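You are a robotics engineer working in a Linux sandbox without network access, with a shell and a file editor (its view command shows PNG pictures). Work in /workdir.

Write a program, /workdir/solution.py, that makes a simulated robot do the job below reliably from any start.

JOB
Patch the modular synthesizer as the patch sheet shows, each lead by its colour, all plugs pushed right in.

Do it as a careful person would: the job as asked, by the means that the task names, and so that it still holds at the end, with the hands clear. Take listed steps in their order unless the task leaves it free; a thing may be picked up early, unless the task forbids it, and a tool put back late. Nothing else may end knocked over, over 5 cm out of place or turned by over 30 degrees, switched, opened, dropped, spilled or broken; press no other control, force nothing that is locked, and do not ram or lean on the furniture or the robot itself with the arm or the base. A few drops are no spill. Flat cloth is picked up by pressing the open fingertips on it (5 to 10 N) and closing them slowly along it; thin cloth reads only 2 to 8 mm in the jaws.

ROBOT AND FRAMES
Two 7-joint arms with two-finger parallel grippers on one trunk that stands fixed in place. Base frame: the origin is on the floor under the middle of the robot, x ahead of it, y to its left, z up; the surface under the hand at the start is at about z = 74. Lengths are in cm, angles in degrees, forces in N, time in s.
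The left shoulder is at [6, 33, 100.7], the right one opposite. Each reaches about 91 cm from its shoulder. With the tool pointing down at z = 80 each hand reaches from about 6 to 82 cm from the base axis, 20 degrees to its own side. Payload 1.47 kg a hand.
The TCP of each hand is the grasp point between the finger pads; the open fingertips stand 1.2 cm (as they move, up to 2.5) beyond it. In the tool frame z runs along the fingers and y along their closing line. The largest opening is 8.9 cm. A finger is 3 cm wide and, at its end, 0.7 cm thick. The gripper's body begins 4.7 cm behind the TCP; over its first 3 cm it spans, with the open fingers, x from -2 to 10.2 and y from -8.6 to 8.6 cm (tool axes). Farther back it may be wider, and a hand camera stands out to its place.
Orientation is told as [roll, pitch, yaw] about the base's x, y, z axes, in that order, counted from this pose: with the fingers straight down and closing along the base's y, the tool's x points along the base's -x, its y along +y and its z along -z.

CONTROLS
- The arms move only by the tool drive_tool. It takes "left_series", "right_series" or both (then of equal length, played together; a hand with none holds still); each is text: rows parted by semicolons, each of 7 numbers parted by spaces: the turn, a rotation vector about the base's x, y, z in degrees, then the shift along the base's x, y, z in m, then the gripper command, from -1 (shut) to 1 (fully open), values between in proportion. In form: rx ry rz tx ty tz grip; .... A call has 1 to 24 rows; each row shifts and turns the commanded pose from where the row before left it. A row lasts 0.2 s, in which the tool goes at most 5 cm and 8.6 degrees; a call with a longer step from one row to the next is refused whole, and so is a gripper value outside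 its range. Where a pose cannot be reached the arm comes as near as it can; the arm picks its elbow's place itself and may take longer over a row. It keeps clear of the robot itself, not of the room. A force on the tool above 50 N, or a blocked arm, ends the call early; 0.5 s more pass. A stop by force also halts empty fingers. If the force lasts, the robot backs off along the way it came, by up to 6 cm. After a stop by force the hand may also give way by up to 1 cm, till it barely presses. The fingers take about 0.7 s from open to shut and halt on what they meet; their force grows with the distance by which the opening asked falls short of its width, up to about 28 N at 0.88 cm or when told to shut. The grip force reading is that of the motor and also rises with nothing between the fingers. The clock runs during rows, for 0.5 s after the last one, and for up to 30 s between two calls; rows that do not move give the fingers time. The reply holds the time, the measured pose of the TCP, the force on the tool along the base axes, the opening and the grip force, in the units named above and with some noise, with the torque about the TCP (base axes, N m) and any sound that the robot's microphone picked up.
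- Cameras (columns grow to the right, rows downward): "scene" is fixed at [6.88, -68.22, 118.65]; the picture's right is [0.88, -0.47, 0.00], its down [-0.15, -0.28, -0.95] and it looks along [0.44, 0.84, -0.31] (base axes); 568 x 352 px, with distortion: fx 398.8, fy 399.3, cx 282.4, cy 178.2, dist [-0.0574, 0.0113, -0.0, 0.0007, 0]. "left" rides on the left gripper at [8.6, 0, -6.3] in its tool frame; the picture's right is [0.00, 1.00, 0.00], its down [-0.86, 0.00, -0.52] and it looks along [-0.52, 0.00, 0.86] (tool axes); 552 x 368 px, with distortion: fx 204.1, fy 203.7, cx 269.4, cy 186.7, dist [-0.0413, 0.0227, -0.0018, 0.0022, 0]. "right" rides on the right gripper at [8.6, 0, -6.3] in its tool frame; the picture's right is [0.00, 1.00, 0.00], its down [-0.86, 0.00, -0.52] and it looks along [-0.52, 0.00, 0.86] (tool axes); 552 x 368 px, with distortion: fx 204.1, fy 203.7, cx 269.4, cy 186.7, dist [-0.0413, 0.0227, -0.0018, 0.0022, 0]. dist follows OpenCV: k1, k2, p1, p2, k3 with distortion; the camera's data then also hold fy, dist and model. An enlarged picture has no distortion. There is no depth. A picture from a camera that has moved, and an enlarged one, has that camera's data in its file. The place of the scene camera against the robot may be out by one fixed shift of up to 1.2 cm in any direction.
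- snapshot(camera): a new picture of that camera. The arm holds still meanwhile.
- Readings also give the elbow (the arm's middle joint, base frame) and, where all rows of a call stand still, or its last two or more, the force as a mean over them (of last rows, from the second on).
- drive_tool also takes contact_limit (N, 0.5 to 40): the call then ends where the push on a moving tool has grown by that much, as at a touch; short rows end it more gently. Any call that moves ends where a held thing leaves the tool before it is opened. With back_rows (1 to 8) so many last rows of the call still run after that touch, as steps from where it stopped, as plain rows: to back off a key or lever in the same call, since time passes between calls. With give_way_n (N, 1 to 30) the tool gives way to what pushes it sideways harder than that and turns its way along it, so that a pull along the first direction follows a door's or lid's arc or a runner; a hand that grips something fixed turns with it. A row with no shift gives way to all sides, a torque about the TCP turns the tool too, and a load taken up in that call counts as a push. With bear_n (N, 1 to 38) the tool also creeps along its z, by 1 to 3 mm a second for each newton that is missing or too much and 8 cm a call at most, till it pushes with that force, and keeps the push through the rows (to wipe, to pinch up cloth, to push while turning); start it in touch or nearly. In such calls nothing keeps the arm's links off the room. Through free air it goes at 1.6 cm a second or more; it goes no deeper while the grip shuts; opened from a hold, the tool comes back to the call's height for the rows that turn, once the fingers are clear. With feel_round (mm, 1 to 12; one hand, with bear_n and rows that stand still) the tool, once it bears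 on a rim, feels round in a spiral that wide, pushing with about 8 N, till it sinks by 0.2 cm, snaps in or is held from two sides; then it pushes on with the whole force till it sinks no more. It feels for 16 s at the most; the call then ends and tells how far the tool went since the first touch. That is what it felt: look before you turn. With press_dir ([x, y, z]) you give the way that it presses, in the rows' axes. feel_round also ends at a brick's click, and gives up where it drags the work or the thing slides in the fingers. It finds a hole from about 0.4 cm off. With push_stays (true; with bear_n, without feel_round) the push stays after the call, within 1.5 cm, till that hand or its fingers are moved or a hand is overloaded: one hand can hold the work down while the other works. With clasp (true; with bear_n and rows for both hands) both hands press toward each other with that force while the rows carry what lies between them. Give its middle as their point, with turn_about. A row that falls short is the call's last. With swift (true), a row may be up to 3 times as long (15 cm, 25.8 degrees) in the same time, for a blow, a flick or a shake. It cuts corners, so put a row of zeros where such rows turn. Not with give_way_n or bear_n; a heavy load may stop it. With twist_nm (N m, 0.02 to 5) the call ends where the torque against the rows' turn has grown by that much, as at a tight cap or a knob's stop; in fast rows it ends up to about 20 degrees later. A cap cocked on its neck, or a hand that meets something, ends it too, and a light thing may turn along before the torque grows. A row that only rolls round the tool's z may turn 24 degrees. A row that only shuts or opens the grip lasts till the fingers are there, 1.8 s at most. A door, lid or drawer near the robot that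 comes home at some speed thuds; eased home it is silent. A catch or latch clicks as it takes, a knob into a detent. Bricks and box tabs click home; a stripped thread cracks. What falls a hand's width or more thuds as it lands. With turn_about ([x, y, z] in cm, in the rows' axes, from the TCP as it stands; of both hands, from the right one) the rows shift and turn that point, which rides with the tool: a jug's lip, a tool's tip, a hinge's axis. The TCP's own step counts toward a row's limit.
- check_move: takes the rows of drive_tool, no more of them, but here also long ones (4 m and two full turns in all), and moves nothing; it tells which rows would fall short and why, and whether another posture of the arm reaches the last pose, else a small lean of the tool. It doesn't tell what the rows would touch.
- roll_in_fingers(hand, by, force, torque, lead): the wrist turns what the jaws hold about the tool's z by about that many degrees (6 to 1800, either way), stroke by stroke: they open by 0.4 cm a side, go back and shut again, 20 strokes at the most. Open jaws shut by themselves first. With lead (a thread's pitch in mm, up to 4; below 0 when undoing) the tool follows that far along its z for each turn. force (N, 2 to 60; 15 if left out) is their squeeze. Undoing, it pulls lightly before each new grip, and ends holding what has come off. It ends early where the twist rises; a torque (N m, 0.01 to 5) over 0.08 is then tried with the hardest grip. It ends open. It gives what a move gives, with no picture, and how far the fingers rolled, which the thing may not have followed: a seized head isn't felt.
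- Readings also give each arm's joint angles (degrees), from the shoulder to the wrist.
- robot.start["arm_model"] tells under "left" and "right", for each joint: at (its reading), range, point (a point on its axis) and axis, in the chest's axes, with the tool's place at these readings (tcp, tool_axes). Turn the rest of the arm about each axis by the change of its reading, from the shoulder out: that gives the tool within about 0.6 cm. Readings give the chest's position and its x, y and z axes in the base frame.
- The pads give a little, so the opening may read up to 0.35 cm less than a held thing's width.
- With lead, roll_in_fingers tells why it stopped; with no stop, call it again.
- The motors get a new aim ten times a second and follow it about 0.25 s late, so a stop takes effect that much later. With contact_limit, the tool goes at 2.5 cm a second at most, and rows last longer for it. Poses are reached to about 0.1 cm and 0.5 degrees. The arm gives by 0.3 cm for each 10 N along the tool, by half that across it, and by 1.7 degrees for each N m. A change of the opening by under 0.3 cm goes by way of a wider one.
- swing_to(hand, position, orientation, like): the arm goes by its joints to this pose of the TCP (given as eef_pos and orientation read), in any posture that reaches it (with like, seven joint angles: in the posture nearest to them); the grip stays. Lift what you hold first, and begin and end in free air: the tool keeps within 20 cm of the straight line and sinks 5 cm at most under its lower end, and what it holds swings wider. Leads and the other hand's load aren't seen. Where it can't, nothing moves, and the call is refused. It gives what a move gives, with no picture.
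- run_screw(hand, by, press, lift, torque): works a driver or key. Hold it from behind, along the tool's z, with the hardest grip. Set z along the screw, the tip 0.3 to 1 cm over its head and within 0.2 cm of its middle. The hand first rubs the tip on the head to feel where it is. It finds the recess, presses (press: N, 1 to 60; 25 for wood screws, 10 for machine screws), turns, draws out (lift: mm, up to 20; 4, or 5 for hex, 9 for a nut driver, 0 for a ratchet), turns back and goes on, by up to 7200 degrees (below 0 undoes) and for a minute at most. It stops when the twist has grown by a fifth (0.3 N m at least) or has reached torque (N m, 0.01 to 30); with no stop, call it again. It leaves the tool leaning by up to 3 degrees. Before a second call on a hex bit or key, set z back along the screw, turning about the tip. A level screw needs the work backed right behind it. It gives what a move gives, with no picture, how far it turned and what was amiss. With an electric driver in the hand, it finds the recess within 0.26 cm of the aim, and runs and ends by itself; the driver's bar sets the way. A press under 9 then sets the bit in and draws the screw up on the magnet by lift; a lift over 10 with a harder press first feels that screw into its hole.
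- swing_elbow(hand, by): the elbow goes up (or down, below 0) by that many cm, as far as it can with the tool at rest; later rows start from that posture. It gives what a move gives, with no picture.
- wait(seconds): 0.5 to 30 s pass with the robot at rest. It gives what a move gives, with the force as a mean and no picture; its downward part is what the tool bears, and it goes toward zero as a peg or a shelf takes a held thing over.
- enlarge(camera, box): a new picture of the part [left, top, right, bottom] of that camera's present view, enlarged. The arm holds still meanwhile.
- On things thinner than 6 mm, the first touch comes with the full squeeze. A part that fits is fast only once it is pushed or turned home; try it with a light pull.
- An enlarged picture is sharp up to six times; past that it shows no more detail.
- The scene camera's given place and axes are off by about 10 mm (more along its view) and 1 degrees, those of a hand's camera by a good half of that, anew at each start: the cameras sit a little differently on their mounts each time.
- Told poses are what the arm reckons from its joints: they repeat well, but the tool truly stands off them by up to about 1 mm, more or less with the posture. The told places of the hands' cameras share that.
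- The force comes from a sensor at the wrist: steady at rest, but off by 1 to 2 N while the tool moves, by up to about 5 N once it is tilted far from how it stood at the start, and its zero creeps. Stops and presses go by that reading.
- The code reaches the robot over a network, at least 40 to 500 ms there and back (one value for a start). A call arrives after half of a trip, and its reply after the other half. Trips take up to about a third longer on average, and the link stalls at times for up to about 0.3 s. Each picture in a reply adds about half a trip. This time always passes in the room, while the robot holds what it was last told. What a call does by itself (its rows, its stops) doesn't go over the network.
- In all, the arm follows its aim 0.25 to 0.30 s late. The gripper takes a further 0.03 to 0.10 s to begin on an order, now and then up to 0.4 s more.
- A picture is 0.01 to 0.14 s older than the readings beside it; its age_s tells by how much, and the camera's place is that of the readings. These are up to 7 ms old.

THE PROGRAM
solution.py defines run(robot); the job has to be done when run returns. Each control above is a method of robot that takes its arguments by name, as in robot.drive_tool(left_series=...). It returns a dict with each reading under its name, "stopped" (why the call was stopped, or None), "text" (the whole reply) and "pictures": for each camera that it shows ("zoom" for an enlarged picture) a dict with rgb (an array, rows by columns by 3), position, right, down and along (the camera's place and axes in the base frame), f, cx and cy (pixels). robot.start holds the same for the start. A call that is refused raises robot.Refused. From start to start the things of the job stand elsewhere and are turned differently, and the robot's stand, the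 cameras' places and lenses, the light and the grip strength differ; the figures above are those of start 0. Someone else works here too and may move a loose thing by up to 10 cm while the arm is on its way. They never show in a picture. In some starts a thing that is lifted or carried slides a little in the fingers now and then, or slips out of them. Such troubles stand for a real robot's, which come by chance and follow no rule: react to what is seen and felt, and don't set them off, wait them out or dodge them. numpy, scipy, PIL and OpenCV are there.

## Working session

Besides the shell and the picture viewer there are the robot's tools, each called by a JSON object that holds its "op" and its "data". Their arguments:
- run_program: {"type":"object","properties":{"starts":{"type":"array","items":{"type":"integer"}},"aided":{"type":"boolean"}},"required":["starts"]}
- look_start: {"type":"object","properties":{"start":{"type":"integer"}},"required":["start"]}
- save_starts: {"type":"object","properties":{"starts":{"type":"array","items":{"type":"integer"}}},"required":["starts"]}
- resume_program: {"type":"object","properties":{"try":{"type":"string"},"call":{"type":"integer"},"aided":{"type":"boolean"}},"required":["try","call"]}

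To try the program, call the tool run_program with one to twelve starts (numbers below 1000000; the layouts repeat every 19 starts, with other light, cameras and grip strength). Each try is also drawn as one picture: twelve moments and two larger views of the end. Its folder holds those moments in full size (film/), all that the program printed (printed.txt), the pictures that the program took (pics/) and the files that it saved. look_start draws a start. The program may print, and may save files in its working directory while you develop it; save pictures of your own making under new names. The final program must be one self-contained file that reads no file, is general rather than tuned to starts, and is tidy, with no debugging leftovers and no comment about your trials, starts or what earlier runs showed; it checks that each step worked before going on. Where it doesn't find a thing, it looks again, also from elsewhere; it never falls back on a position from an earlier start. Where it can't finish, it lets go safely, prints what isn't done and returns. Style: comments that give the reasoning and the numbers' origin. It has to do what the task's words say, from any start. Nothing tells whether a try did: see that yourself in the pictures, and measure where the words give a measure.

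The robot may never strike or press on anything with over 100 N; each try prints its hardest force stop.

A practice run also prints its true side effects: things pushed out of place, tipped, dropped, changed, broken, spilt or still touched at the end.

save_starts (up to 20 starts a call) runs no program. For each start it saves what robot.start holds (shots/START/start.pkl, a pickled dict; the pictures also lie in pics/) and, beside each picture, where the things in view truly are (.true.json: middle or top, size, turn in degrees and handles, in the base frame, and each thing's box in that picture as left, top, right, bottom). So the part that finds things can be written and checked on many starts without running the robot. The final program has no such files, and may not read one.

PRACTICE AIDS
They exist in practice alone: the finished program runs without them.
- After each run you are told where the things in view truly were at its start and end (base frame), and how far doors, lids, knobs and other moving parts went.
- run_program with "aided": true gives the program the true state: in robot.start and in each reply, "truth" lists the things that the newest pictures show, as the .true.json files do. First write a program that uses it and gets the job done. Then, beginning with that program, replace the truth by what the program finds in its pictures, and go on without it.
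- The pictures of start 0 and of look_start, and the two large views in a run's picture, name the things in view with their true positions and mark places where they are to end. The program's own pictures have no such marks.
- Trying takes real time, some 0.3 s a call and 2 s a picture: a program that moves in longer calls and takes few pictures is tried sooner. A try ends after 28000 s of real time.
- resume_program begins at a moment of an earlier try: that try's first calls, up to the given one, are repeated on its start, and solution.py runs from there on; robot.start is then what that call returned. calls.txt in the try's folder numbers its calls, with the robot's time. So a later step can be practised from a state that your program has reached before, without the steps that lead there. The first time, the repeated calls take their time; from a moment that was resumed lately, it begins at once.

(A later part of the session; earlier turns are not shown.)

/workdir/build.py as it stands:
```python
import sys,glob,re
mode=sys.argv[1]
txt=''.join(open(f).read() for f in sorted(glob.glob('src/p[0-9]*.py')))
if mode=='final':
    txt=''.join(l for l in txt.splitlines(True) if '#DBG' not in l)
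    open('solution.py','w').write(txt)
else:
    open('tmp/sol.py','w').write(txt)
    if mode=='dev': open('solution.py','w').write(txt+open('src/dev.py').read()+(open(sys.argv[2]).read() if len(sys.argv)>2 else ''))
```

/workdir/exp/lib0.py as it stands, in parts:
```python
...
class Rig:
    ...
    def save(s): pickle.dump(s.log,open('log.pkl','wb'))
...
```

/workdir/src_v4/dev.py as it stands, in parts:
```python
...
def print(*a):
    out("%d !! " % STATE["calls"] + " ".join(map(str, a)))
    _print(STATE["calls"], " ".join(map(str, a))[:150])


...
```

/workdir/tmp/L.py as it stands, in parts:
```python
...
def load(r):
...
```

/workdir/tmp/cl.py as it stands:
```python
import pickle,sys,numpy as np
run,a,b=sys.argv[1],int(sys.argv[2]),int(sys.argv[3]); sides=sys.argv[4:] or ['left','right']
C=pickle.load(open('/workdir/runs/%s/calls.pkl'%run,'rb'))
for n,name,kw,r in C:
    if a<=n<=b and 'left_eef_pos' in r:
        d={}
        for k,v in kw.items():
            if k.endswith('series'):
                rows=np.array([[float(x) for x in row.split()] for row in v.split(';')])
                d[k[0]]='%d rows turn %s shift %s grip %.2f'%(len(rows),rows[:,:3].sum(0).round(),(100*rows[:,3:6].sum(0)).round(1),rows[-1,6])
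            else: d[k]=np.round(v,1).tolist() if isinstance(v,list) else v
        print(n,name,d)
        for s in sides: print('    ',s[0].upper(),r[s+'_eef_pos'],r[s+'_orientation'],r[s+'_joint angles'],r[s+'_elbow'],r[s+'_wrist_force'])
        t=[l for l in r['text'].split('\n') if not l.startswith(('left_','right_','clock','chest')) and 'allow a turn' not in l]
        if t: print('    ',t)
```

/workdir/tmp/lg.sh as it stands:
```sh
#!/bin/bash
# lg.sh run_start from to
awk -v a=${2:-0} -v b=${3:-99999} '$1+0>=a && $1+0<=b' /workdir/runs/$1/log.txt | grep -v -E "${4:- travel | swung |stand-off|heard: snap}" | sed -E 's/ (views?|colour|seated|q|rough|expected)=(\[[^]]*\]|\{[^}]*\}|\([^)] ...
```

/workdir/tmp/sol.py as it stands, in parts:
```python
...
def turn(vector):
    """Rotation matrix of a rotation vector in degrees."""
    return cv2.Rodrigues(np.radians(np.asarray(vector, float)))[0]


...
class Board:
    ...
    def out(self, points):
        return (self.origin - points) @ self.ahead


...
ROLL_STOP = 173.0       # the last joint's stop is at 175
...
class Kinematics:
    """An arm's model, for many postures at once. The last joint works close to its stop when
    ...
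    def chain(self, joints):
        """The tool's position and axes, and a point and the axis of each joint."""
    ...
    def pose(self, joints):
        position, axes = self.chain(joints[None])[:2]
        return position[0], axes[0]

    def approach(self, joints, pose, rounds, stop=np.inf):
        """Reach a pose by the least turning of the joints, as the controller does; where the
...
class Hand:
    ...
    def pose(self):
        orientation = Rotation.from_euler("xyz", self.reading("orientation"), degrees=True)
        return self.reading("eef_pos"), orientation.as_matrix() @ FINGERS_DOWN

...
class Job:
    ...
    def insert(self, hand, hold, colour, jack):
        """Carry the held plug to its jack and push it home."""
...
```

```bash
cd /workdir && W=200 bash tmp/lg.sh 031_start99 0 40 xxx; python3 tmp/cl.py 031_start99 0 8
```

```text
4 t6 swung n=0 aim=[ -12. -45. 12. 122. 9. 102. -120.] off=[ 60. 25.2 -23.6 -12.7 -12.9 -11.8 -22.9]
4 !! Setback: the left arm finds no clear way back.
8 t12 swung n=1 aim=[ -12. -45. 12. 122. 9. 102. -120.] off=[ 3.4 0.4 -1.6 0.2 -1.2 -0.5 2.2]
9 t12 sheet score=0.67 patch={'yellow': [1, 5], 'red': [3, 4], 'blue': [6, 9], 'green': [8, 10]}
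9 t12 travel side=right margin=3.00 direct=3.00 joints=[ -8.6 -44.6 10.4 122.2 7.8 101.5 -117.8]
11 t16 travel side=right margin=3.00 direct=3.00 joints=[ 8.6 31. 23.6 73.7 -15. 74. -146.9]
13 t19 travel side=right margin=1.41 direct=0.56 joints=[ 24.4 26.7 14.1 81. -27.9 72.1 -89. ]
16 t23 swung n=2 aim=[ 24.51 2.66 11.97 121.55 -47.98 38.13 -98.86] off=[ 2.49 0.24 -2.27 -0.35 -0.22 0.37 0.16]
18 t24 travel side=right margin=3.00 direct=-99.00 joints=[ 26.7 3.8 9.3 122.6 -49.6 36.3 -96.7]
20 t31 swung n=1 aim=[ 17.81 8.76 5.55 109.69 1.91 41.72 172.59] off=[ 3.59 -0.06 -3.75 -0.19 0.69 0.28 -0.39]
22 t32 calibrated side=right n=4 mount=[-0.06 0.37 -0.2 -0.03 0.26 -0.11] origin=[62.83 -4.14 80.11] yaw=-0.54 wall=26.21
22 t32 travel side=right margin=3.00 direct=-3.03 joints=[ 21.3 8.9 1.9 109.5 3.2 41.6 171.8]
24 t40 swung n=1 aim=[ 10.22 27.17 10.99 76.93 0.03 89.41 -158.76] off=[-2.02 0.23 2.91 0.07 -1.23 -0.11 0.66]
26 t41 travel side=right margin=2.69 direct=2.69 joints=[ 7.8 27.7 13.9 80.5 -1.3 85.6 -158.3]
28 t44 travel side=right margin=2.37 direct=-99.00 joints=[ 6.9 4.8 16.8 111.4 4.5 76.7 -157.2]
31 t53 swung n=1 aim=[ 40.42 28.92 -54.41 86.62 20.11 90.25 164.88] off=[-1.02 -0.92 2.01 0.28 -1.31 -0.55 0.82]
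33 t54 travel side=right margin=3.00 direct=-99.00 joints=[ 39. 29. -51.8 89.7 20. 86.7 165.2]
36 t59 swung n=1 aim=[-67.63 -9.07 63.06 116.9 6.87 81.36 172.82] off=[-2.57 -1.03 2.14 0.1 0.93 0.04 -0.92]
38 !! Setback: no loose yellow plug is in view.
38 t60 travel side=right margin=3.00 direct=1.85 joints=[-70.4 -7.3 66.8 119.7 6. 77.3 173.9]
total calls 398
3 drive_tool {'l': '1 rows turn [0. 0. 0.] shift [0. 0. 0.] grip -0.48'}
     L [37.03, 12.7, 113.17] [0.0, 0.0, 0.0] [48.0, -19.8, -11.6, 109.3, -3.9, 90.2, -142.9] [3.4, 37.51, 130.0] [0.2, 0.1, 0.1]
     R [35.61, -16.34, 115.43] [0.0, 0.0, 0.1] [69.6, -28.5, -27.5, 108.9, -12.8, 96.6, -136.6] [4.78, -43.09, 128.7] [-0.2, 0.0, -0.1]
4 drive_tool {'l': '1 rows turn [0. 0. 0.] shift [0. 0. 0.] grip -0.48'}
     L [37.03, 12.7, 113.17] [0.0, 0.0, 0.1] [48.0, -19.8, -11.6, 109.3, -3.9, 90.2, -142.9] [3.4, 37.51, 130.0] [0.0, 0.0, -0.2]
     R [35.61, -16.34, 115.43] [0.0, 0.0, 0.1] [69.6, -28.5, -27.5, 108.9, -12.8, 96.6, -136.6] [4.78, -43.09, 128.7] [-0.1, 0.1, 0.0]
5 drive_tool {'r': '1 rows turn [0. 0. 0.] shift [0. 0. 0.] grip -0.48'}
     L [37.03, 12.7, 113.16] [0.0, 0.0, 0.1] [48.0, -19.8, -11.6, 109.3, -3.9, 90.2, -142.9] [3.4, 37.51, 130.0] [-0.2, -0.1, -0.2]
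     R [35.61, -16.34, 115.43] [0.0, 0.0, 0.0] [69.6, -28.5, -27.5, 108.9, -12.8, 96.6, -136.6] [4.78, -43.09, 128.7] [-0.3, -0.1, 0.2]
6 drive_tool {'r': '1 rows turn [0. 0. 0.] shift [0. 0. 0.] grip -0.48'}
     L [37.03, 12.7, 113.16] [0.0, 0.0, 0.1] [48.0, -19.8, -11.6, 109.3, -3.9, 90.2, -142.9] [3.4, 37.51, 130.0] [-0.1, 0.0, -0.1]
     R [35.61, -16.34, 115.43] [0.0, 0.0, 0.0] [69.6, -28.5, -27.5, 108.9, -12.8, 96.6, -136.6] [4.78, -43.09, 128.7] [-0.2, -0.1, 0.1]
7 swing_to {'hand': 'right', 'position': [32.0, -24.5, 117.0], 'orientation': [3.1, 1.1, -29.5], 'like': [28.8, -36.8, -7.8, 115.4, -1.9, 99.3, -128.3]}
     L [37.02, 12.69, 113.17] [0.0, 0.1, 0.0] [48.0, -19.8, -11.6, 109.3, -3.9, 90.2, -142.9] [3.4, 37.51, 130.0] [-0.2, -0.2, 0.1]
     R [31.95, -24.48, 116.95] [3.3, 1.2, -29.6] [29.7, -37.0, -8.3, 115.6, -2.0, 99.2, -127.8] [-5.29, -40.29, 127.2] [-0.2, 0.3, -0.2]
8 swing_to {'hand': 'right', 'position': [29.1, -28.1, 115.2], 'orientation': [0.4, 0.2, -61.5], 'like': [-12.0, -45.0, 12.0, 122.0, 9.0, 102.0, -120.0]}
     L [37.03, 12.7, 113.17] [0.0, 0.0, 0.1] [48.0, -19.8, -11.6, 109.3, -3.9, 90.2, -142.9] [3.4, 37.51, 130.0] [-0.1, 0.0, -0.1]
     R [29.1, -28.14, 115.12] [0.5, 0.1, -61.7] [-8.6, -44.6, 10.4, 122.2, 7.8, 101.5, -117.8] [-10.59, -29.49, 125.2] [-0.3, 0.3, -0.3]
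```

```bash
cd /workdir && ls runs/031_start99 runs/031_start99/pics | head -20; W=200 bash tmp/lg.sh 031_start98 225 400 "heard: snap|stand-off" | head -90
```

```text
runs/031_start99:
calls.pkl
calls.txt
film
film.png
log.pkl
log.txt
pics
printed.txt
solution.py
start.pkl

runs/031_start99/pics:
000_left.json
000_left.png
000_right.json
000_right.png
000_scene.json
000_scene.png
001_left.json
226 t373 travel side=right margin=3.00 direct=-99.00 joints=[ 18.1 -12.7 21.5 140.1 -44.4 31. -101. ]
228 t380 swung n=1 aim=[ 5.21 -6.24 20.16 126.68 8.66 39.74 164.35] off=[-6.61 -0.16 6.44 -0.18 1.24 0.36 -0.85]
230 t382 calibrated side=right n=4 mount=[-0.32 -0.21 -0.6 0.52 -0.25 0.14] origin=[53.9 -4.42 80.1 ] yaw=5.59 wall=48.59
230 t382 travel side=right margin=3.00 direct=-7.00 joints=[ -1.4 -6.5 26.6 126.5 9.9 40.1 163.4]
232 t391 swung n=1 aim=[ -20.3 4.9 32.4 107.7 -1. 82.07 -172.99] off=[ 3.9 -0.1 -4.1 -0. 0.2 -0.07 -0.31]
238 t396 survey point=[ 43.89 -24.7 74.41] plugs=[(41.79 -19.98 74.43 y6.8 d0.2 s0.85) (43.47 -24.21 74.44 y6.3 d0.3 s0.84)] TRUE [ 41.8 -19.92 74.5 ] y7 d0 [ 43.5 -24.12 74.5 ] y7 d0
238 t396 choice side=right jack=6 plug=(41.79 -19.98 74.43 y6.8 d0.2 s0.85) crowd=0.00 merit=8.73
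238 t396 travel side=right margin=1.30 direct=-99.00 joints=[ 26.5 -32.9 -27.5 146.3 -16.7 56.5 -175.3]
241 t409 swung n=1 aim=[-23.87 -64.94 51.61 151.85 49.66 60.28 169.9 ] off=[-1.83 -1.76 0.69 -0.45 1.64 1.92 -1.6 ]
245 t412 fit plug=(41.95 -19.93 74.47 y6.4 d1.4 s0.73) TRUE [ 41.8 -19.92 74.5 ] y7 d0 [ 43.5 -24.12 74.5 ] y7 d0
245 t412 travel side=right margin=1.41 direct=-99.00 joints=[-17.8 -36.8 59. 168.3 59.9 20.7 159.3]
247 t416 swung n=1 aim=[-24.2 -64.86 52. 151.64 49.82 60.02 170.28] off=[-2.2 -2.64 1.1 -0.34 2.38 2.18 -1.78]
251 t419 fit plug=(41.89 -19.93 74.51 y6.5 d1.4 s0.72) TRUE [ 41.8 -19.92 74.5 ] y7 d0 [ 43.5 -24.12 74.5 ] y7 d0
251 !! Setback: the blue plug does not lie as it seemed.
252 t426 travel side=right margin=3.00 direct=-1.41 joints=[-16.9 -63.3 38.4 159.7 39.9 56.3 167.4]
255 t436 swung n=1 aim=[ -2.14 3.02 16.75 109.25 1.33 81.69 -171.26] off=[ 0.24 0.08 -0.25 -0.05 -0.03 0.01 0.16]
261 t441 survey point=[ 42.63 -22.09 74.44] plugs=[(43.48 -24.23 74.41 y6.0 d0.2 s0.84) (41.80 -19.99 74.42 y6.2 d-0.2 s0.83)] TRUE [ 41.8 -19.92 74.5 ] y7 d0 [ 43.5 -24.12 74.5 ] y7 d0
261 t441 choice side=right jack=6 plug=(41.80 -19.99 74.42 y6.2 d-0.2 s0.83) crowd=0.00 merit=8.72
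261 t441 travel side=right margin=1.22 direct=-99.00 joints=[ 20.2 -33.8 -17.6 148.9 -11.6 56. -175.5]
264 t454 swung n=1 aim=[-23.96 -65.48 51.94 151.94 49.97 60.23 170.48] off=[-0.24 -0.22 0.16 -0.04 0.23 0.17 -0.08]
267 !! Setback: the arm fell short.
268 t463 travel side=right margin=3.00 direct=-1.30 joints=[-20.1 -67.5 45.3 157.2 46.2 60.4 168.3]
271 t473 swung n=1 aim=[ -2.15 3.04 16.75 109.23 1.32 81.69 -171.27] off=[-0.45 0.06 0.25 -0.03 0.28 0.01 -0.13]
277 t479 survey point=[ 42.64 -22.11 74.41] plugs=[(43.48 -24.23 74.44 y5.7 d0.5 s0.85) (41.80 -19.98 74.44 y6.5 d0.6 s0.85)] TRUE [ 41.8 -19.92 74.5 ] y7 d0 [ 43.5 -24.12 74.5 ] y7 d0
277 t479 choice side=None jack=6 plug=(43.48 -24.23 74.44 y5.7 d0.5 s0.85) crowd=0.00 merit=-14.48
277 t479 choice side=None jack=9 plug=(43.48 -24.23 74.44 y5.7 d0.5 s0.85) crowd=0.00 merit=-4.58
277 t479 choice side=False jack=9 plug=(41.80 -19.98 74.44 y6.5 d0.6 s0.85) crowd=0.00 merit=7.82
277 t479 choice side=False jack=6 plug=(41.80 -19.98 74.44 y6.5 d0.6 s0.85) crowd=0.00 merit=8.72
277 t479 re-lay side=right whole=False piece=(43.48 -24.23 74.53 y5.7 d0.0 s1.00) behind=3.00 tool=[ 1. -0. -0.] crowd=0 slide=-0.00 spot=(42.84 -14.55 74.53 y15.6 d0.0 s1.00)
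277 t479 travel side=right margin=3.00 direct=-99.00 joints=[ 20.5 -33.8 -18.3 148.8 -11.5 56. -175.6]
279 t488 swung n=1 aim=[ -1.06 -17.68 12.95 132.01 4.29 65.3 3.82] off=[-0.04 -0.02 0.15 0.09 -0.19 0. 0.08]
284 t497 grasp touched=True sunk=-0.02 flat=True opening=1.08 off=[0.03 0.03 0.02]
294 t528 travel side=right margin=3.00 direct=3.00 joints=[ 6.3 -12.8 18.8 127.2 4.6 65. 7.2]
301 t540 survey point=[ 42.84 -14.55 74.53] plugs=[(42.80 -14.66 74.52 y15.5 d3.8 s0.84) (42.00 -18.47 74.45 y-31.5 d0.3 s0.83)] TRUE [ 42.03 -18.4 74.5 ] y-31 d0 [ 42.81 -14.56 74.6 ] y16 d3
301 t540 choice side=left jack=6 plug=(42.00 -18.47 74.45 y-31.5 d0.3 s0.83) crowd=0.00 merit=-8.43
303 t546 swung n=1 aim=[ -12. -45. 12. 122. 9. 102. -120.] off=[ 3.6 0.5 -1.8 0.1 -1.4 -0.4 2.1]
303 t546 travel side=left margin=1.90 direct=1.90 joints=[ -9.3 -44.6 10.7 122.1 8. 101.7 -118.5]
307 t553 fit plug=(42.04 -18.47 74.50 y-31.8 d1.5 s0.74) TRUE [ 42.03 -18.4 74.5 ] y-31 d0 [ 42.81 -14.56 74.6 ] y16 d3
311 t562 grasp touched=True sunk=-0.04 flat=True opening=1.08 off=[-0. -0.06 0.06]
316 t578 in hand plug=(49.68 -3.32 86.27 y5.9 d24.4 s0.68) d=[ 0.02 -0.02 -0.06] opening=1.08 TRUE [49.6 -3.32 86.2 ] y6 d24 [39.76 -3.63 76.6 ] y141 d79
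333 t597 press trace=..1.05:-2,0,9 1.35:-1,0,7 1.50:-1,1,9 1.51:-2,1,13 1.54:-5,1,17 snapped=True rest=[ 0.27 -0.53 6.83]
341 t606 press trace=..1.27:0,0,0 1.28:-2,1,5 1.30:-2,1,8 1.34:-4,2,13 1.43:-4,1,15 snapped=True rest=[ 1.34 -1.29 4.63]
346 t621 swung n=1 aim=[ -12. -45. 12. 122. 9. 102. -120.] off=[ 3.6 0.3 -1.9 0.2 -1.2 -0.4 2.1]
346 t621 travel side=right margin=3.00 direct=3.00 joints=[ -8.2 -44.4 10.2 122. 7.6 101.7 -117.8]
348 t624 travel side=right margin=2.10 direct=2.10 joints=[ 7.8 14.1 19.2 99.6 0.3 80.1 -158.7]
354 t631 survey point=[38.27 -1.98 74.43] plugs=[(39.35 -2.81 76.75 y-18.2 d75.8 s0.55)] TRUE [52.7 -6.02 80.6 ] y6 d23 [39.97 -3.11 75.8 ] y147 d41
354 t631 choice side=False jack=9 plug=(39.35 -2.81 76.75 y-18.2 d75.8 s0.55) crowd=62.00 merit=-1.32
354 t631 re-lay side=left whole=False piece=(40.21 -3.09 77.25 y-18.2 d0.0 s1.00) behind=4.34 tool=[ 0.91 -0. 0.41] crowd=22 slide=0.81 spot=(46.41 -20.23 74.53 y-60.4 d0.0 s1.00)
356 t638 swung n=1 aim=[ -12. -45. 12. 122. 9. 102. -120.] off=[ 3.6 0.3 -1.9 0.3 -1.3 -0.5 1.8]
356 t638 travel side=left margin=3.00 direct=3.00 joints=[ -8.4 -44.4 10.2 122.1 7.8 101.6 -117.9]
357 !! Setback: stopped in row 2 (left hand): the arm was blocked (forearm on something outside); the commanded pose is now the measured one.
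357 t640 travel side=left margin=3.00 direct=-2.48 joints=[ 11.4 -43.1 -0.2 122.2 0.2 100.6 -106.7]
360 t650 swung n=1 aim=[ 36.6 24.14 19.29 81.81 -11.78 88.9 164.81] off=[ 2.6 -0.24 -3.39 -0.01 1.08 -0.1 -0.61]
366 t657 survey point=[39.35 -2.81 76.75] plugs=[] TRUE [52.7 -6.02 80.6 ] y6 d23 [39.97 -3.11 75.8 ] y147 d41
366 t657 travel side=left margin=3.00 direct=-5.46 joints=[ 32. -17.4 22.1 132.1 10.9 56.8 155.9]
368 t667 swung n=1 aim=[ -1.64 17.96 37.15 94.5 -1.67 81.74 -138.86] off=[ 0.24 0.04 -0.25 -0.1 -0.03 0.06 -0.04]
370 t668 travel side=left margin=1.66 direct=1.66 joints=[ -1.3 18.9 36.6 97.3 -2.2 78.1 -138.9]
372 t670 travel side=left margin=3.00 direct=-2.84 joints=[ -1.7 -2.6 40.2 119.8 12.2 72.7 -140.9]
374 t679 swung n=1 aim=[ 41.07 26.49 13.45 78.1 -10.21 89.52 163.42] off=[ 1.93 -0.09 -2.65 -0. 1.01 -0.22 -0.92]
379 t689 swung n=1 aim=[ -12. -45. 12. 122. 9. 102. -120.] off=[ 3.6 0.4 -1.8 0.2 -1.3 -0.5 1.8]
379 t689 travel side=right margin=3.00 direct=3.00 joints=[ -8.2 -44.4 10.2 122.1 7.7 101.6 -118.1]
381 t693 travel side=right margin=3.00 direct=3.00 joints=[ 6.4 12.1 15.8 102.4 0.7 79.2 -163.6]
387 t700 survey point=[40.18 -2.57 74.42] plugs=[(39.32 -2.78 76.79 y-13.0 d80.9 s0.56)] TRUE [52.7 -6.02 80.6 ] y6 d23 [39.97 -3.11 75.8 ] y147 d41
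387 t700 choice side=False jack=9 plug=(39.32 -2.78 76.79 y-13.0 d80.9 s0.56) crowd=126.60 merit=-1.34
387 t700 re-lay side=left whole=False piece=(39.48 -2.82 76.33 y-13.0 d0.0 s1.00) behind=3.00 tool=[ 1. -0. -0.] crowd=55 slide=0.12 spot=(46.41 -20.23 74.53 y-60.4 d0.0 s1.00)
389 t707 swung n=1 aim=[ -12. -45. 12. 122. 9. 102. -120.] off=[ 3.5 0.1 -1.8 0.4 -1.2 -0.6 1.7]
389 t707 travel side=left margin=3.00 direct=3.00 joints=[ -8.4 -44.5 10.2 122.1 7.6 101.5 -118.1]
394 t719 grasp touched=False sunk=-0.08 flat=False opening=0.25 off=[-0.02 0.03 0.09]
398 t728 caught force=[-0.4 1.8 0.2] at=[38.74 -6.31 85.4 ] aim=[ 45.18 -20.16 85.45]
398 !! Setback: the lead is caught on something.
```

```bash
cd /workdir; ls shots | wc -l; ls shots | tr '\n' ' '; grep -h -o "wall=[0-9.]*" runs/02[67]*/log.txt runs/031*/log.txt | sort | uniq -c | awk '{printf "%s ",$2}'
```

```text
19
0 1 10 11 12 13 14 15 16 17 18 2 3 4 5 6 7 8 9 wall=26.21 wall=48.59 wall=48.71 wall=48.73 wall=48.86 wall=48.87 wall=48.88 wall=48.92 wall=48.93 wall=48.94 wall=49.09 wall=53.68 wall=53.75 wall=54.01 wall=54.10 wall=58.69 wall=58.71 wall=58.73 wall=58.76 wall=58.78 wall=58.97 wall=58.98 wall=63.85 wall=63.88 wall=63.89 wall=63.90 
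```

```bash
cd /workdir && python3 tmp/cl.py 031_start98 355 358; python3 tmp/cl.py 031_start98 265 268 right; python3 - <<'E'
from PIL import Image
a=Image.open('/workdir/runs/031_start99/pics/001_left.png'); b=Image.open('/workdir/runs/031_start99/pics/000_scene.png')
m=Image.new('RGB',(a.width+b.width,max(a.height,b.height))); m.paste(a,(0,0)); m.paste(b,(a.width,0)); m.resize((int(m.width*1.4),int(m.height*1.4))).save('/workdir/tmp/m.png')
E
```

```text
355 drive_tool {'r': '1 rows turn [0. 0. 0.] shift [0.  0.  1.8] grip -0.48'}
     L [29.13, 28.13, 115.11] [-0.4, 0.3, 61.5] [-8.4, -44.4, 10.2, 122.1, 7.8, 101.6, -117.9] [-10.5, 29.58, 125.2] [-0.3, 0.1, 0.6]
     R [35.6, -12.34, 98.21] [0.1, -7.8, 5.5] [19.8, -28.2, 15.4, 142.0, 4.2, 58.5, -153.7] [-3.29, -34.9, 128.88] [0.4, 0.2, 0.0]
356 swing_to {'hand': 'right', 'position': [29.1, -28.2, 115.1], 'orientation': [0.4, 0.2, -61.5], 'like': [-12.0, -45.0, 12.0, 122.0, 9.0, 102.0, -120.0]}
     L [29.14, 28.12, 115.11] [-0.4, 0.3, 61.5] [-8.4, -44.4, 10.2, 122.1, 7.8, 101.6, -117.9] [-10.5, 29.58, 125.2] [-0.4, 0.6, 0.6]
     R [29.09, -28.18, 115.08] [0.5, 0.3, -61.3] [-8.4, -44.7, 10.1, 122.3, 7.7, 101.5, -118.2] [-10.6, -29.61, 125.2] [0.5, 0.3, 0.1]
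357 drive_tool {'l': '18 rows turn [-25. -10.  99.] shift [  6.1 -29.6 -27.3] grip -0.48'}
     L [29.22, 28.31, 115.11] [-0.3, 0.2, 62.0] [11.4, -43.1, -0.2, 122.2, 0.2, 100.6, -106.7] [-9.89, 36.2, 125.7] [-0.3, 0.2, 0.6]
     R [29.12, -28.13, 115.08] [0.3, 0.3, -61.3] [-8.4, -44.4, 10.2, 122.1, 7.7, 101.6, -118.2] [-10.5, -29.61, 125.19] [0.4, 0.2, 0.2]
     ['the left forearm leant on something, up to 54 N', 'stops so far: 1', 'stopped in row 2 (left hand): the arm was blocked (forearm on something outside); the commanded pose is now the measured one']
358 drive_tool {'l': '1 rows turn [0. 0. 0.] shift [0. 0. 0.] grip -0.48'}
     L [29.21, 28.31, 115.1] [-0.3, 0.2, 62.0] [11.4, -43.1, -0.2, 122.3, 0.2, 100.6, -106.6] [-9.89, 36.2, 125.7] [-0.2, 0.2, 0.6]
     R [29.11, -28.1, 115.09] [0.3, 0.3, -61.2] [-8.4, -44.4, 10.3, 122.1, 7.7, 101.6, -118.2] [-10.5, -29.61, 125.19] [0.4, 0.2, 0.3]
     ['stops so far: 1']
265 drive_tool {'r': '3 rows turn [-0.  0.  0.] shift [ -0.   -0.  -10.3] grip -0.48'}
     R [36.31, -14.11, 87.93] [0.0, -24.2, 6.2] [-23.9, -58.3, 70.3, 160.4, 66.7, 42.8, 166.6] [-13.9, -18.79, 117.6] [0.4, -0.4, -0.3]
267 drive_tool {'r': '2 rows turn [-0.  0. -0.] shift [ 0.7 -6.4 -3. ] grip -0.48'}
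     R [36.69, -17.58, 86.35] [0.1, -24.2, 6.2] [-19.5, -45.4, 64.6, 165.5, 61.7, 29.2, 164.7] [-10.6, -22.09, 122.92] [0.2, -0.2, -0.1]
     ["right hand out of reach, approached as far as the arm can: row 2 (row 2: the arm would meet the robot's body; short by 3.2 cm and 0.0 degrees)"]
268 drive_tool {'r': '8 rows turn [0. 0. 0.] shift [-1.6 -0.2 11.9] grip -0.48', 'contact_limit': 5.0}
     R [35.12, -17.74, 98.2] [0.0, -24.2, 6.2] [-20.1, -67.5, 45.3, 157.2, 46.2, 60.4, 168.3] [-16.8, -20.69, 115.28] [0.5, -0.1, -0.1]
```

View /workdir/tmp/m.png

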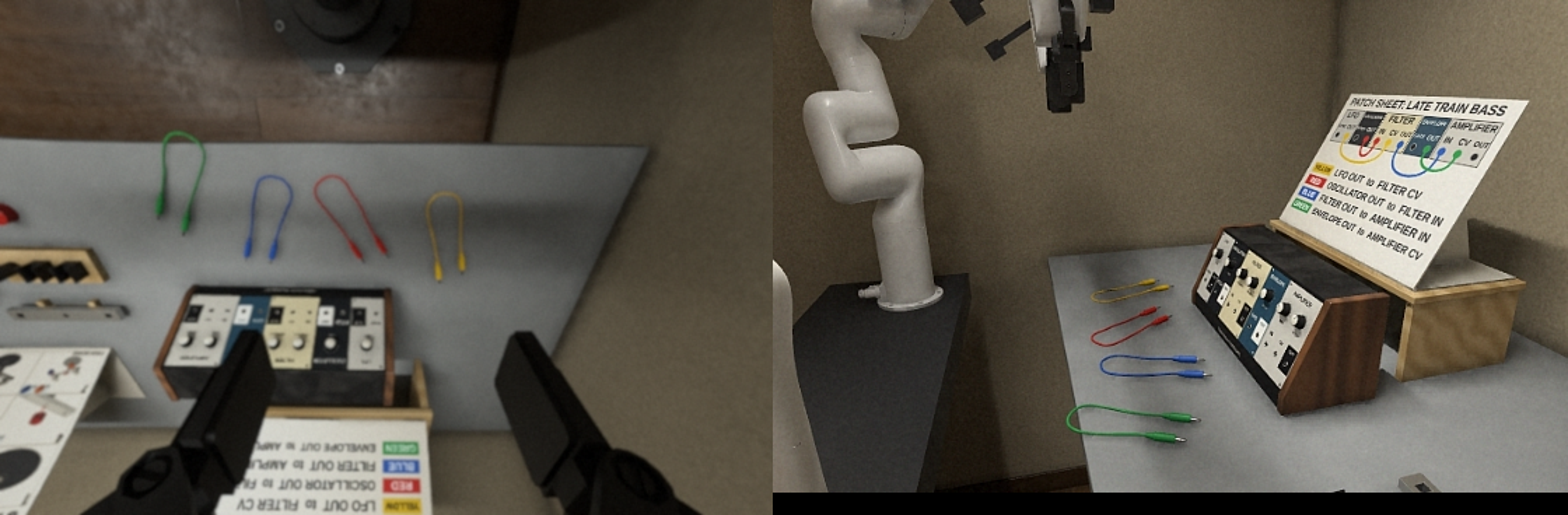

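```bash
cd /workdir && python3 - <<'E'
import pickle,glob,re
for f in sorted(glob.glob('runs/*/calls.pkl')):
    C=pickle.load(open(f,'rb')); last=None; k=0
    for n,name,kw,r in C:
        for l in r['text'].split('\n'):
            if 'out of reach' in l or 'leant' in l or 'blocked' in l:
                s='left' if 'left' in l[:40] else 'right'
                k+=1
                if k<=2: print(f[5:-10],n,name,s,r.get(s+'_joint angles'),r.get(s+'_elbow'),re.sub('.*arm can: ','',l)[:110])
E
ls runs/031_start95/film
```

```text
027_start17 231 drive_tool right [-49.2, -83.9, 59.5, 133.4, 64.3, 99.9, 175.5] [-9.39, -8.19, 106.5] row 4 (row 4: the arm would meet the robot's body; short by 0.7 cm and 1.0 degrees)
031_start95 215 drive_tool left [-42.5, -59.5, 74.6, 118.0, 56.6, 80.3, 175.4] [-8.7, 12.68, 116.79] row 5 (row 5: the arm would meet the robot's body; short by 2.9 cm and 0.0 degrees)
031_start95 216 drive_tool left [-42.5, -59.4, 74.4, 117.9, 56.4, 80.4, 175.5] [-8.61, 12.71, 116.81] row 1 (row 1: the arm would meet the robot's body; short by 1.6 cm and 0.0 degrees)
031_start98 267 drive_tool right [-19.5, -45.4, 64.6, 165.5, 61.7, 29.2, 164.7] [-10.6, -22.09, 122.92] row 2 (row 2: the arm would meet the robot's body; short by 3.2 cm and 0.0 degrees)
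031_start98 357 drive_tool left [11.4, -43.1, -0.2, 122.2, 0.2, 100.6, -106.7] [-9.89, 36.2, 125.7] the left forearm leant on something, up to 54 N
00_0s.png
01_26s.png
02_49s.png
03_80s.png
04_98s.png
05_133s.png
06_163s.png
07_202s.png
08_238s.png
09_296s.png
10_350s.png
11_420s.png
```

View /workdir/runs/031_start95/film.png

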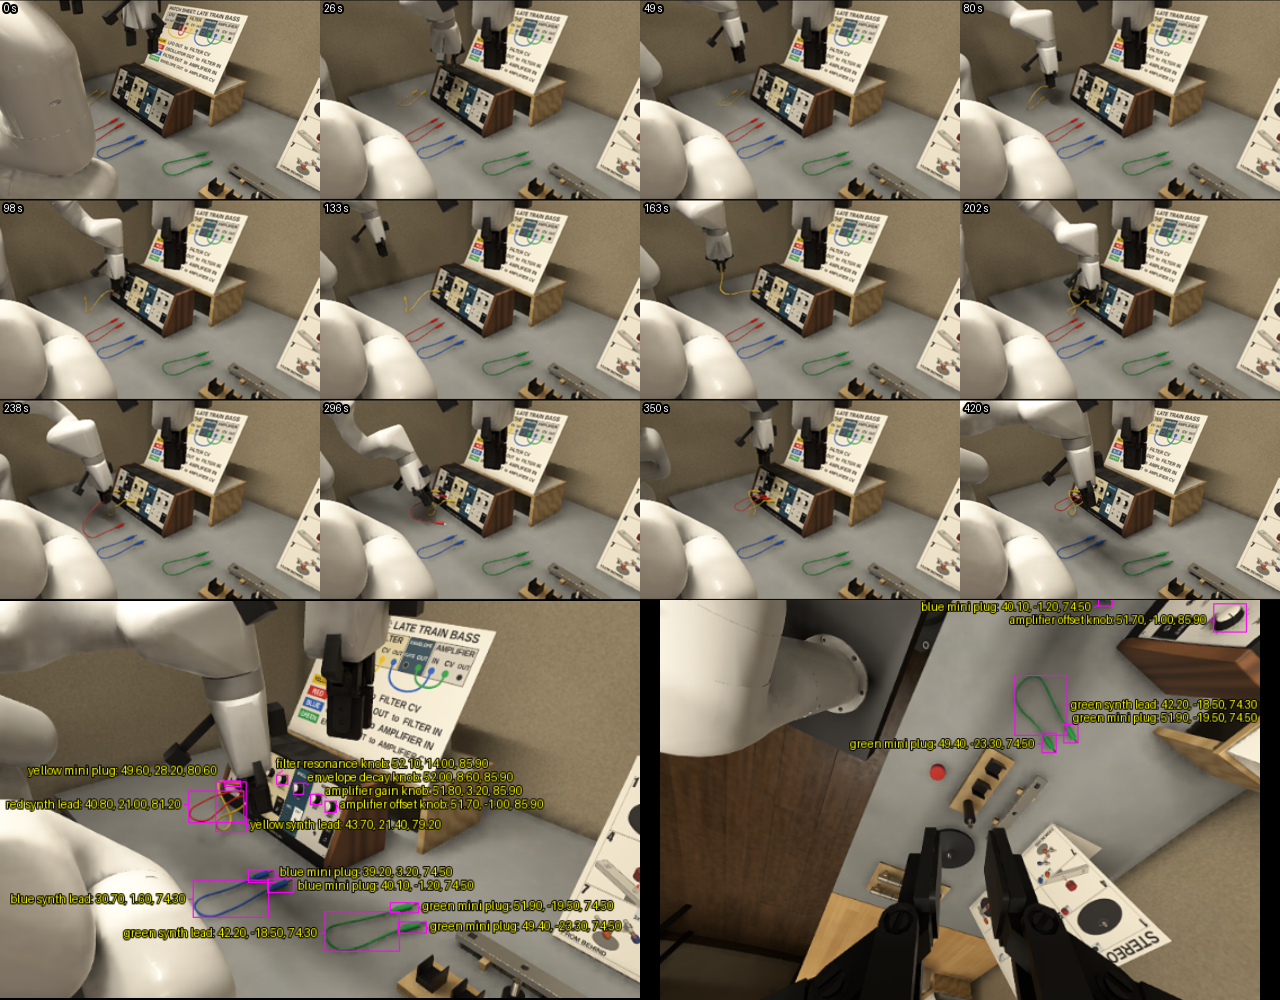

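```bash
cd /workdir && python3 - <<'E'
import pickle
C={n:(name,kw) for n,name,kw,r in pickle.load(open('runs/031_start98/calls.pkl','rb'))}
rows=C[357][1]['left_series']
open('solution.py','w').write('''
import numpy as np
ROWS=%r
def show(tag,r):
    print(tag,[l[:400] for l in r['text'].split('\\n') if not l.startswith(('left_','right_','clock','chest')) and 'allow a turn' not in l],r.get('left_joint angles'),r.get('left_elbow'),[k for k in r if not k.startswith(('left','right','chest'))])
def run(robot):
    rows=ROWS.split(';')
    show('check all',robot.check_move(left_series=ROWS))
    show('check 2',robot.check_move(left_series=';'.join(rows[:2])))
    for k in range(0,len(rows),2):
        show('drive %%d'%%k,robot.drive_tool(left_series=';'.join(rows[k:k+2])))
'''%rows)
print('\n'.join(rows.split(';')))
E
```

```text
0.000000 0.000000 0.000000 0.000000 0.000000 0.000000 -0.482565
-1.802308 -0.681183 7.045058 0.004376 -0.021135 -0.012079 -0.482565
-1.802308 -0.681183 7.045058 0.004376 -0.021135 -0.012079 -0.482565
-1.802308 -0.681183 7.045058 0.004376 -0.021135 -0.012079 -0.482565
-1.802308 -0.681183 7.045058 0.004376 -0.021135 -0.012079 -0.482565
-1.802308 -0.681183 7.045058 0.004376 -0.021135 -0.012079 -0.482565
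-1.802308 -0.681183 7.045058 0.004376 -0.021135 -0.012079 -0.482565
-1.802308 -0.681183 7.045058 0.004376 -0.021135 -0.012079 -0.482565
-1.802308 -0.681183 7.045058 0.004376 -0.021135 -0.012079 -0.482565
-1.802308 -0.681183 7.045058 0.004376 -0.021135 -0.012079 -0.482565
-1.802308 -0.681183 7.045058 0.004376 -0.021135 -0.012079 -0.482565
-1.802308 -0.681183 7.045058 0.004376 -0.021135 -0.012079 -0.482565
-1.802308 -0.681183 7.045058 0.004376 -0.021135 -0.012079 -0.482565
-1.802308 -0.681183 7.045058 0.004376 -0.021135 -0.012079 -0.482565
-1.802308 -0.681183 7.045058 0.004376 -0.021135 -0.012079 -0.482565
-0.000000 0.000000 -0.000000 0.000000 0.000000 -0.034607 -0.482565
0.000000 0.000000 0.000000 0.000000 0.000000 -0.034607 -0.482565
0.000000 0.000000 0.000000 0.000000 0.000000 -0.034607 -0.482565
```

{"op": "resume_program", "data": {"try": "031_start98", "call": 356}}

```text
start 98: the program ran to its end; ended at 651 s after 11 calls; force stops 0; side effects: none; picture: runs/032_start98/film.png
truly, at the start (base frame, cm): yellow synth lead middle [36.0, 19.2, 74.3]; yellow mini plug middle [44.3, 21.8, 74.5], turned -89.0 degrees; yellow mini plug middle [45.6, 17.4, 74.5], turned -89.0 degrees; red synth lead middle [31.3, 5.5, 74.3]; red mini plug middle [39.1, 11.5, 74.5], turned -65.0 degrees; red mini plug middle [39.8, 7.0, 74.5], turned -65.0 degrees; blue synth lead middle [33.9, -23.1, 74.3]; blue mini plug middle [42.0, -19.9, 74.5], turned -83.0 degrees; blue mini plug middle [43.7, -24.1, 74.5], turned -83.0 degrees; green synth lead middle [39.3, -31.2, 74.3]; green mini plug middle [48.8, -29.0, 74.5], turned -89.0 degrees; green mini plug middle [47.6, -33.4, 74.5], turned -89.0 degrees; lfo rate knob middle [54.1, 10.7, 85.9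], turned to -40.0 degrees (shut -140.0, open 140.0); oscillator tune knob middle [54.7, 4.8, 85.9], turned to 25.0 degrees (shut -140.0, open 140.0); filter frequency knob middle [55.3, -0.6, 85.9], turned to -40.0 degrees (shut -140.0, open 140.0); filter resonance knob middle [55.7, -4.8, 85.9], turned to 25.0 degrees (shut -140.0, open 140.0)
truly, at the end (base frame, cm): yellow synth lead middle [46.3, 1.6, 79.5]; yellow mini plug middle [52.6, -3.0, 80.6], turned -76.0 degrees; yellow mini plug middle [51.4, 9.0, 80.6], turned -79.0 degrees; red synth lead middle [44.7, -0.8, 80.2]; red mini plug middle [52.3, 0.0, 80.6], turned -60.0 degrees; red mini plug middle [52.0, 3.0, 80.6], turned -79.0 degrees; blue synth lead middle [44.8, -8.2, 81.5]; blue mini plug middle [52.9, -6.0, 80.6], turned -84.0 degrees; blue mini plug middle [39.8, -3.0, 75.8], turned 57.0 degrees; green synth lead middle [39.3, -31.2, 74.3]; green mini plug middle [48.8, -29.0, 74.5], turned -89.0 degrees; green mini plug middle [47.6, -33.4, 74.5], turned -89.0 degrees; filter frequency knob middle [55.3, -0.6, 85.9], turned to -40.0 degrees (shut -140.0, open 140.0); oscillator tune knob middle [54.7, 4.8, 85.9], turned to 25.0 degrees (shut -140.0, open 140.0); filter resonance knob middle [55.7, -4.8, 85.9], turned to 25.0 degrees (shut -140.0, open 140.0); lfo rate knob middle [54.2, 10.7, 85.9], turned to -40.0 degrees (shut -140.0, open 140.0)
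truly, parts that move: lfo rate knob turns from -140 (shut) to 140 (open) degrees: -40 at the start, -40 to -40 on the way, -40 at the end; oscillator tune knob turns from -140 (shut) to 140 (open) degrees: 25 at the start, 25 to 25 on the way, 25 at the end; filter frequency knob turns from -140 (shut) to 140 (open) degrees: -40 at the start, -40 to -40 on the way, -40 at the end; filter resonance knob turns from -140 (shut) to 140 (open) degrees: 25 at the start, 25 to 25 on the way, 25 at the end; amplifier gain knob turns from -140 (shut) to 140 (open) degrees: -40 at the start, -40 to -40 on the way, -40 at the end; amplifier offset knob turns from -140 (shut) to 140 (open) degrees: 25 at the start, 25 to 25 on the way, 25 at the end; envelope decay knob turns from -140 (shut) to 140 (open) degrees: 70 at the start, 70 to 70 on the way, 70 at the end
check all ['every row is in reach'] None None ['stopped', 'text', 'every row is in reach', 'pictures']
check 2 ['every row is in reach'] None None ['stopped', 'text', 'every row is in reach', 'pictures']
drive 0 [] [-9.7, -45.5, 12.9, 124.6, 11.4, 98.9, -109.9] [-10.89, 28.89, 124.91] ['stopped', 'text', 'clock', 'pictures']
drive 2 [] [-13.4, -48.1, 19.1, 129.2, 19.3, 93.5, -95.5] [-11.59, 27.11, 123.99] ['stopped', 'text', 'clock', 'pictures']
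drive 4 [] [-15.4, -50.9, 25.8, 133.7, 26.9, 87.4, -79.9] [-12.41, 25.61, 122.9] ['stopped', 'text', 'clock', 'pictures']
drive 6 [] [-18.2, -53.9, 33.8, 137.0, 35.4, 81.3, -65.1] [-13.09, 23.59, 121.49] ['stopped', 'text', 'clock', 'pictures']
drive 8 [] [-21.0, -56.9, 42.8, 138.9, 43.6, 75.5, -50.2] [-13.71, 21.61, 119.91] ['stopped', 'text', 'clock', 'pictures']
drive 10 [] [-24.4, -60.1, 53.0, 138.7, 51.4, 69.9, -33.9] [-14.0, 19.4, 117.98] ['stopped', 'text', 'clock', 'pictures']
drive 12 [] [-28.1, -62.7, 62.6, 136.1, 57.2, 65.4, -16.7] [-13.8, 17.09, 116.29] ['stopped', 'text', 'clock', 'pictures']
drive 14 [] [-28.0, -58.7, 72.3, 137.7, 59.0, 54.2, -6.0] [-13.0, 17.2, 117.3] ['stopped', 'text', 'clock', 'pictures']
drive 16 [] [-30.9, -56.4, 84.5, 141.3, 67.9, 44.0, -9.0] [-12.0, 16.11, 117.31] ['stopped', 'text', 'clock', 'pictures']
```

```bash
cd /workdir && python3 build.py lib && cat > tmp/dev_elbow.py <<'E'
import sys,glob,pickle,numpy as np
sys.path.insert(0,'/workdir/tmp')
from sol import *
from multiprocessing import Pool
np.set_printoptions(precision=0,suppress=True,linewidth=200)
def one(d):
    C=pickle.load(open(d+'/calls.pkl','rb')); st=pickle.load(open(d+'/start.pkl','rb'))
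    K={s:Kinematics(st,s) for s in ('left','right')}; prev=st; out=[]
    for n,name,kw,r in C:
        if name=='drive_tool':
            s='left' if 'left_series' in kw else 'right'
            rows=np.array([[float(x) for x in row.split()] for row in kw[s+'_series'].split(';')])
            j0=np.array(prev[s+'_joint angles']); j1=np.array(r[s+'_joint angles'])
            if not r.get('stopped') and np.abs(rows[:,3:6]).sum()>0.01:
                p,a=K[s].pose(j0); j=j0[None]; path=[j0]
                for row in rows:
                    p=p+100*row[3:6]; a=turn(row[:3])@a
                    j,miss=K[s].approach(j,(p,a),3,ROLL_STOP); path.append(j[0])
                path=np.array(path)
                e=K[s].chain(path)[2][:,3]; e1=K[s].chain(j1[None])[2][0,3]
                out.append((d[5:],n,s,len(rows),j0,path,j1,e,e1,'contact_limit' in kw))
        if 'left_eef_pos' in r: prev=r
    return out
if __name__=='__main__':
    ds=[d for d in sorted(glob.glob('runs/02[67]_*')+glob.glob('runs/031_*')+glob.glob('runs/03[3-9]_*')) if glob.glob(d+'/calls.pkl')]
    R=sum(Pool(4).map(one,ds),[])
    pickle.dump(R,open('tmp/elbow.pkl','wb'))
    dev=np.array([np.linalg.norm(r[7][-1]-r[8]) for r in R])
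    print(len(R),np.round(10*np.percentile(dev,[50,90,99,99.7,100])))
    for k in np.argsort(-dev)[:22]:
        d,n,s,nr,j0,path,j1,e,e1,cl=R[k]
        print('%s %d %s r%d dev %.1f'%(d,n,s[0],nr,dev[k]),j0,'->',path[-1],'real',j1,'elb',e[-1],e1)
E
python3 tmp/dev_elbow.py
```

```text
3250 [  1.   6. 100. 181. 220.]
027_start15 311 r r4 dev 22.0 [ -47.   18.   64.  105.  -11.   81. -159.] -> [ -98.   24.  133.  135.  -26.   58. -131.] real [ -30.  -30.   55.  136.   25.   57. -172.] elb [  9. -42. 129.] [ -2. -23. 128.]
031_start95 216 l r5 dev 18.1 [-42. -60.  75. 118.  57.  80. 175.] -> [-85. -52.  95.  87.  49. 101. 170.] real [-42. -59.  74. 118.  56.  80. 176.] elb [  9.   9. 119.] [ -9.  13. 117.]
031_start95 222 l r5 dev 18.1 [-42. -59.  74. 118.  56.  80. 176.] -> [-85. -51.  96.  87.  49. 101. 170.] real [-42. -59.  74. 118.  56.  80. 176.] elb [  9.   9. 119.] [ -9.  13. 117.]
031_start95 218 l r5 dev 18.1 [-42. -59.  74. 118.  56.  80. 176.] -> [-85. -51.  96.  87.  49. 101. 170.] real [-42. -59.  74. 118.  56.  80. 176.] elb [  9.   9. 119.] [ -9.  13. 117.]
031_start95 223 l r5 dev 18.1 [-42. -59.  74. 118.  56.  80. 176.] -> [-85. -51.  96.  87.  49. 101. 170.] real [-42. -59.  74. 118.  56.  80. 176.] elb [  9.   9. 119.] [ -9.  13. 117.]
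031_start95 253 l r5 dev 18.1 [-42. -59.  74. 118.  56.  80. 176.] -> [-85. -51.  96.  87.  49. 101. 170.] real [-42. -59.  74. 118.  56.  80. 176.] elb [  9.   9. 119.] [ -9.  13. 117.]
031_start95 238 l r5 dev 18.1 [-42. -59.  74. 118.  56.  80. 176.] -> [-85. -51.  96.  87.  49. 101. 170.] real [-42. -59.  74. 118.  56.  80. 176.] elb [  9.   9. 119.] [ -9.  13. 117.]
031_start95 239 l r5 dev 18.1 [-42. -59.  74. 118.  56.  80. 176.] -> [-85. -51.  96.  87.  49. 101. 170.] real [-42. -59.  74. 118.  56.  80. 176.] elb [  9.   9. 119.] [ -9.  13. 117.]
031_start95 242 l r5 dev 18.1 [-42. -59.  74. 118.  56.  80. 176.] -> [-85. -51.  96.  87.  49. 101. 170.] real [-42. -59.  74. 118.  56.  80. 176.] elb [  9.   9. 119.] [ -9.  13. 117.]
031_start95 257 l r5 dev 18.1 [-42. -59.  74. 118.  56.  80. 176.] -> [-85. -51.  96.  87.  49. 101. 170.] real [-42. -59.  74. 118.  56.  80. 176.] elb [  9.   9. 119.] [ -9.  13. 117.]
031_start95 255 l r5 dev 18.1 [-42. -59.  74. 118.  56.  80. 176.] -> [-85. -51.  96.  87.  49. 101. 170.] real [-42. -59.  74. 118.  56.  80. 176.] elb [  9.   9. 119.] [ -9.  13. 117.]
031_start95 259 l r5 dev 18.1 [-42. -59.  74. 118.  56.  80. 176.] -> [-85. -51.  96.  87.  49. 101. 170.] real [-42. -59.  74. 118.  56.  80. 176.] elb [  9.   9. 119.] [ -9.  13. 117.]
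031_start95 261 l r5 dev 18.1 [-42. -59.  74. 118.  56.  80. 176.] -> [-85. -51.  96.  87.  49. 101. 170.] real [-42. -59.  74. 118.  56.  80. 176.] elb [  9.   9. 119.] [ -9.  13. 117.]
031_start95 221 l r5 dev 18.1 [-42. -59.  74. 118.  56.  80. 176.] -> [-85. -51.  96.  87.  49. 101. 170.] real [-42. -59.  74. 118.  56.  80. 176.] elb [  9.   9. 119.] [ -9.  13. 117.]
031_start95 240 l r5 dev 18.1 [-42. -59.  74. 118.  56.  80. 176.] -> [-85. -51.  96.  87.  49. 101. 170.] real [-42. -59.  74. 118.  56.  80. 176.] elb [  9.   9. 119.] [ -9.  13. 117.]
031_start95 241 l r5 dev 18.1 [-42. -59.  74. 118.  56.  80. 176.] -> [-85. -51.  96.  87.  49. 101. 170.] real [-42. -59.  74. 118.  56.  80. 176.] elb [  9.   9. 119.] [ -9.  13. 117.]
031_start95 260 l r5 dev 18.1 [-42. -59.  74. 118.  56.  80. 176.] -> [-85. -51.  96.  87.  49. 101. 170.] real [-42. -59.  74. 118.  56.  80. 176.] elb [  9.   9. 119.] [ -9.  13. 117.]
031_start95 220 l r5 dev 18.1 [-42. -59.  74. 118.  56.  80. 176.] -> [-85. -51.  96.  87.  49. 101. 170.] real [-42. -59.  74. 118.  56.  80. 176.] elb [  9.   9. 119.] [ -9.  13. 117.]
031_start95 258 l r5 dev 18.1 [-42. -59.  74. 118.  56.  80. 176.] -> [-85. -51.  96.  87.  49. 101. 170.] real [-42. -59.  74. 118.  56.  80. 176.] elb [  9.   9. 119.] [ -9.  13. 117.]
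031_start95 237 l r5 dev 18.1 [-42. -59.  74. 118.  56.  80. 176.] -> [-85. -51.  96.  87.  49. 101. 170.] real [-42. -59.  74. 118.  56.  80. 176.] elb [  9.   9. 119.] [ -9.  13. 117.]
031_start95 254 l r5 dev 18.1 [-42. -59.  74. 118.  56.  80. 176.] -> [-85. -51.  96.  87.  49. 101. 170.] real [-42. -59.  74. 118.  56.  80. 176.] elb [  9.   9. 119.] [ -9.  13. 117.]
031_start95 234 l r5 dev 18.1 [-42. -59.  74. 118.  56.  80. 176.] -> [-85. -51.  96.  87.  49. 101. 170.] real [-42. -59.  74. 118.  56.  80. 176.] elb [  9.   9. 119.] [ -9.  13. 117.]
```

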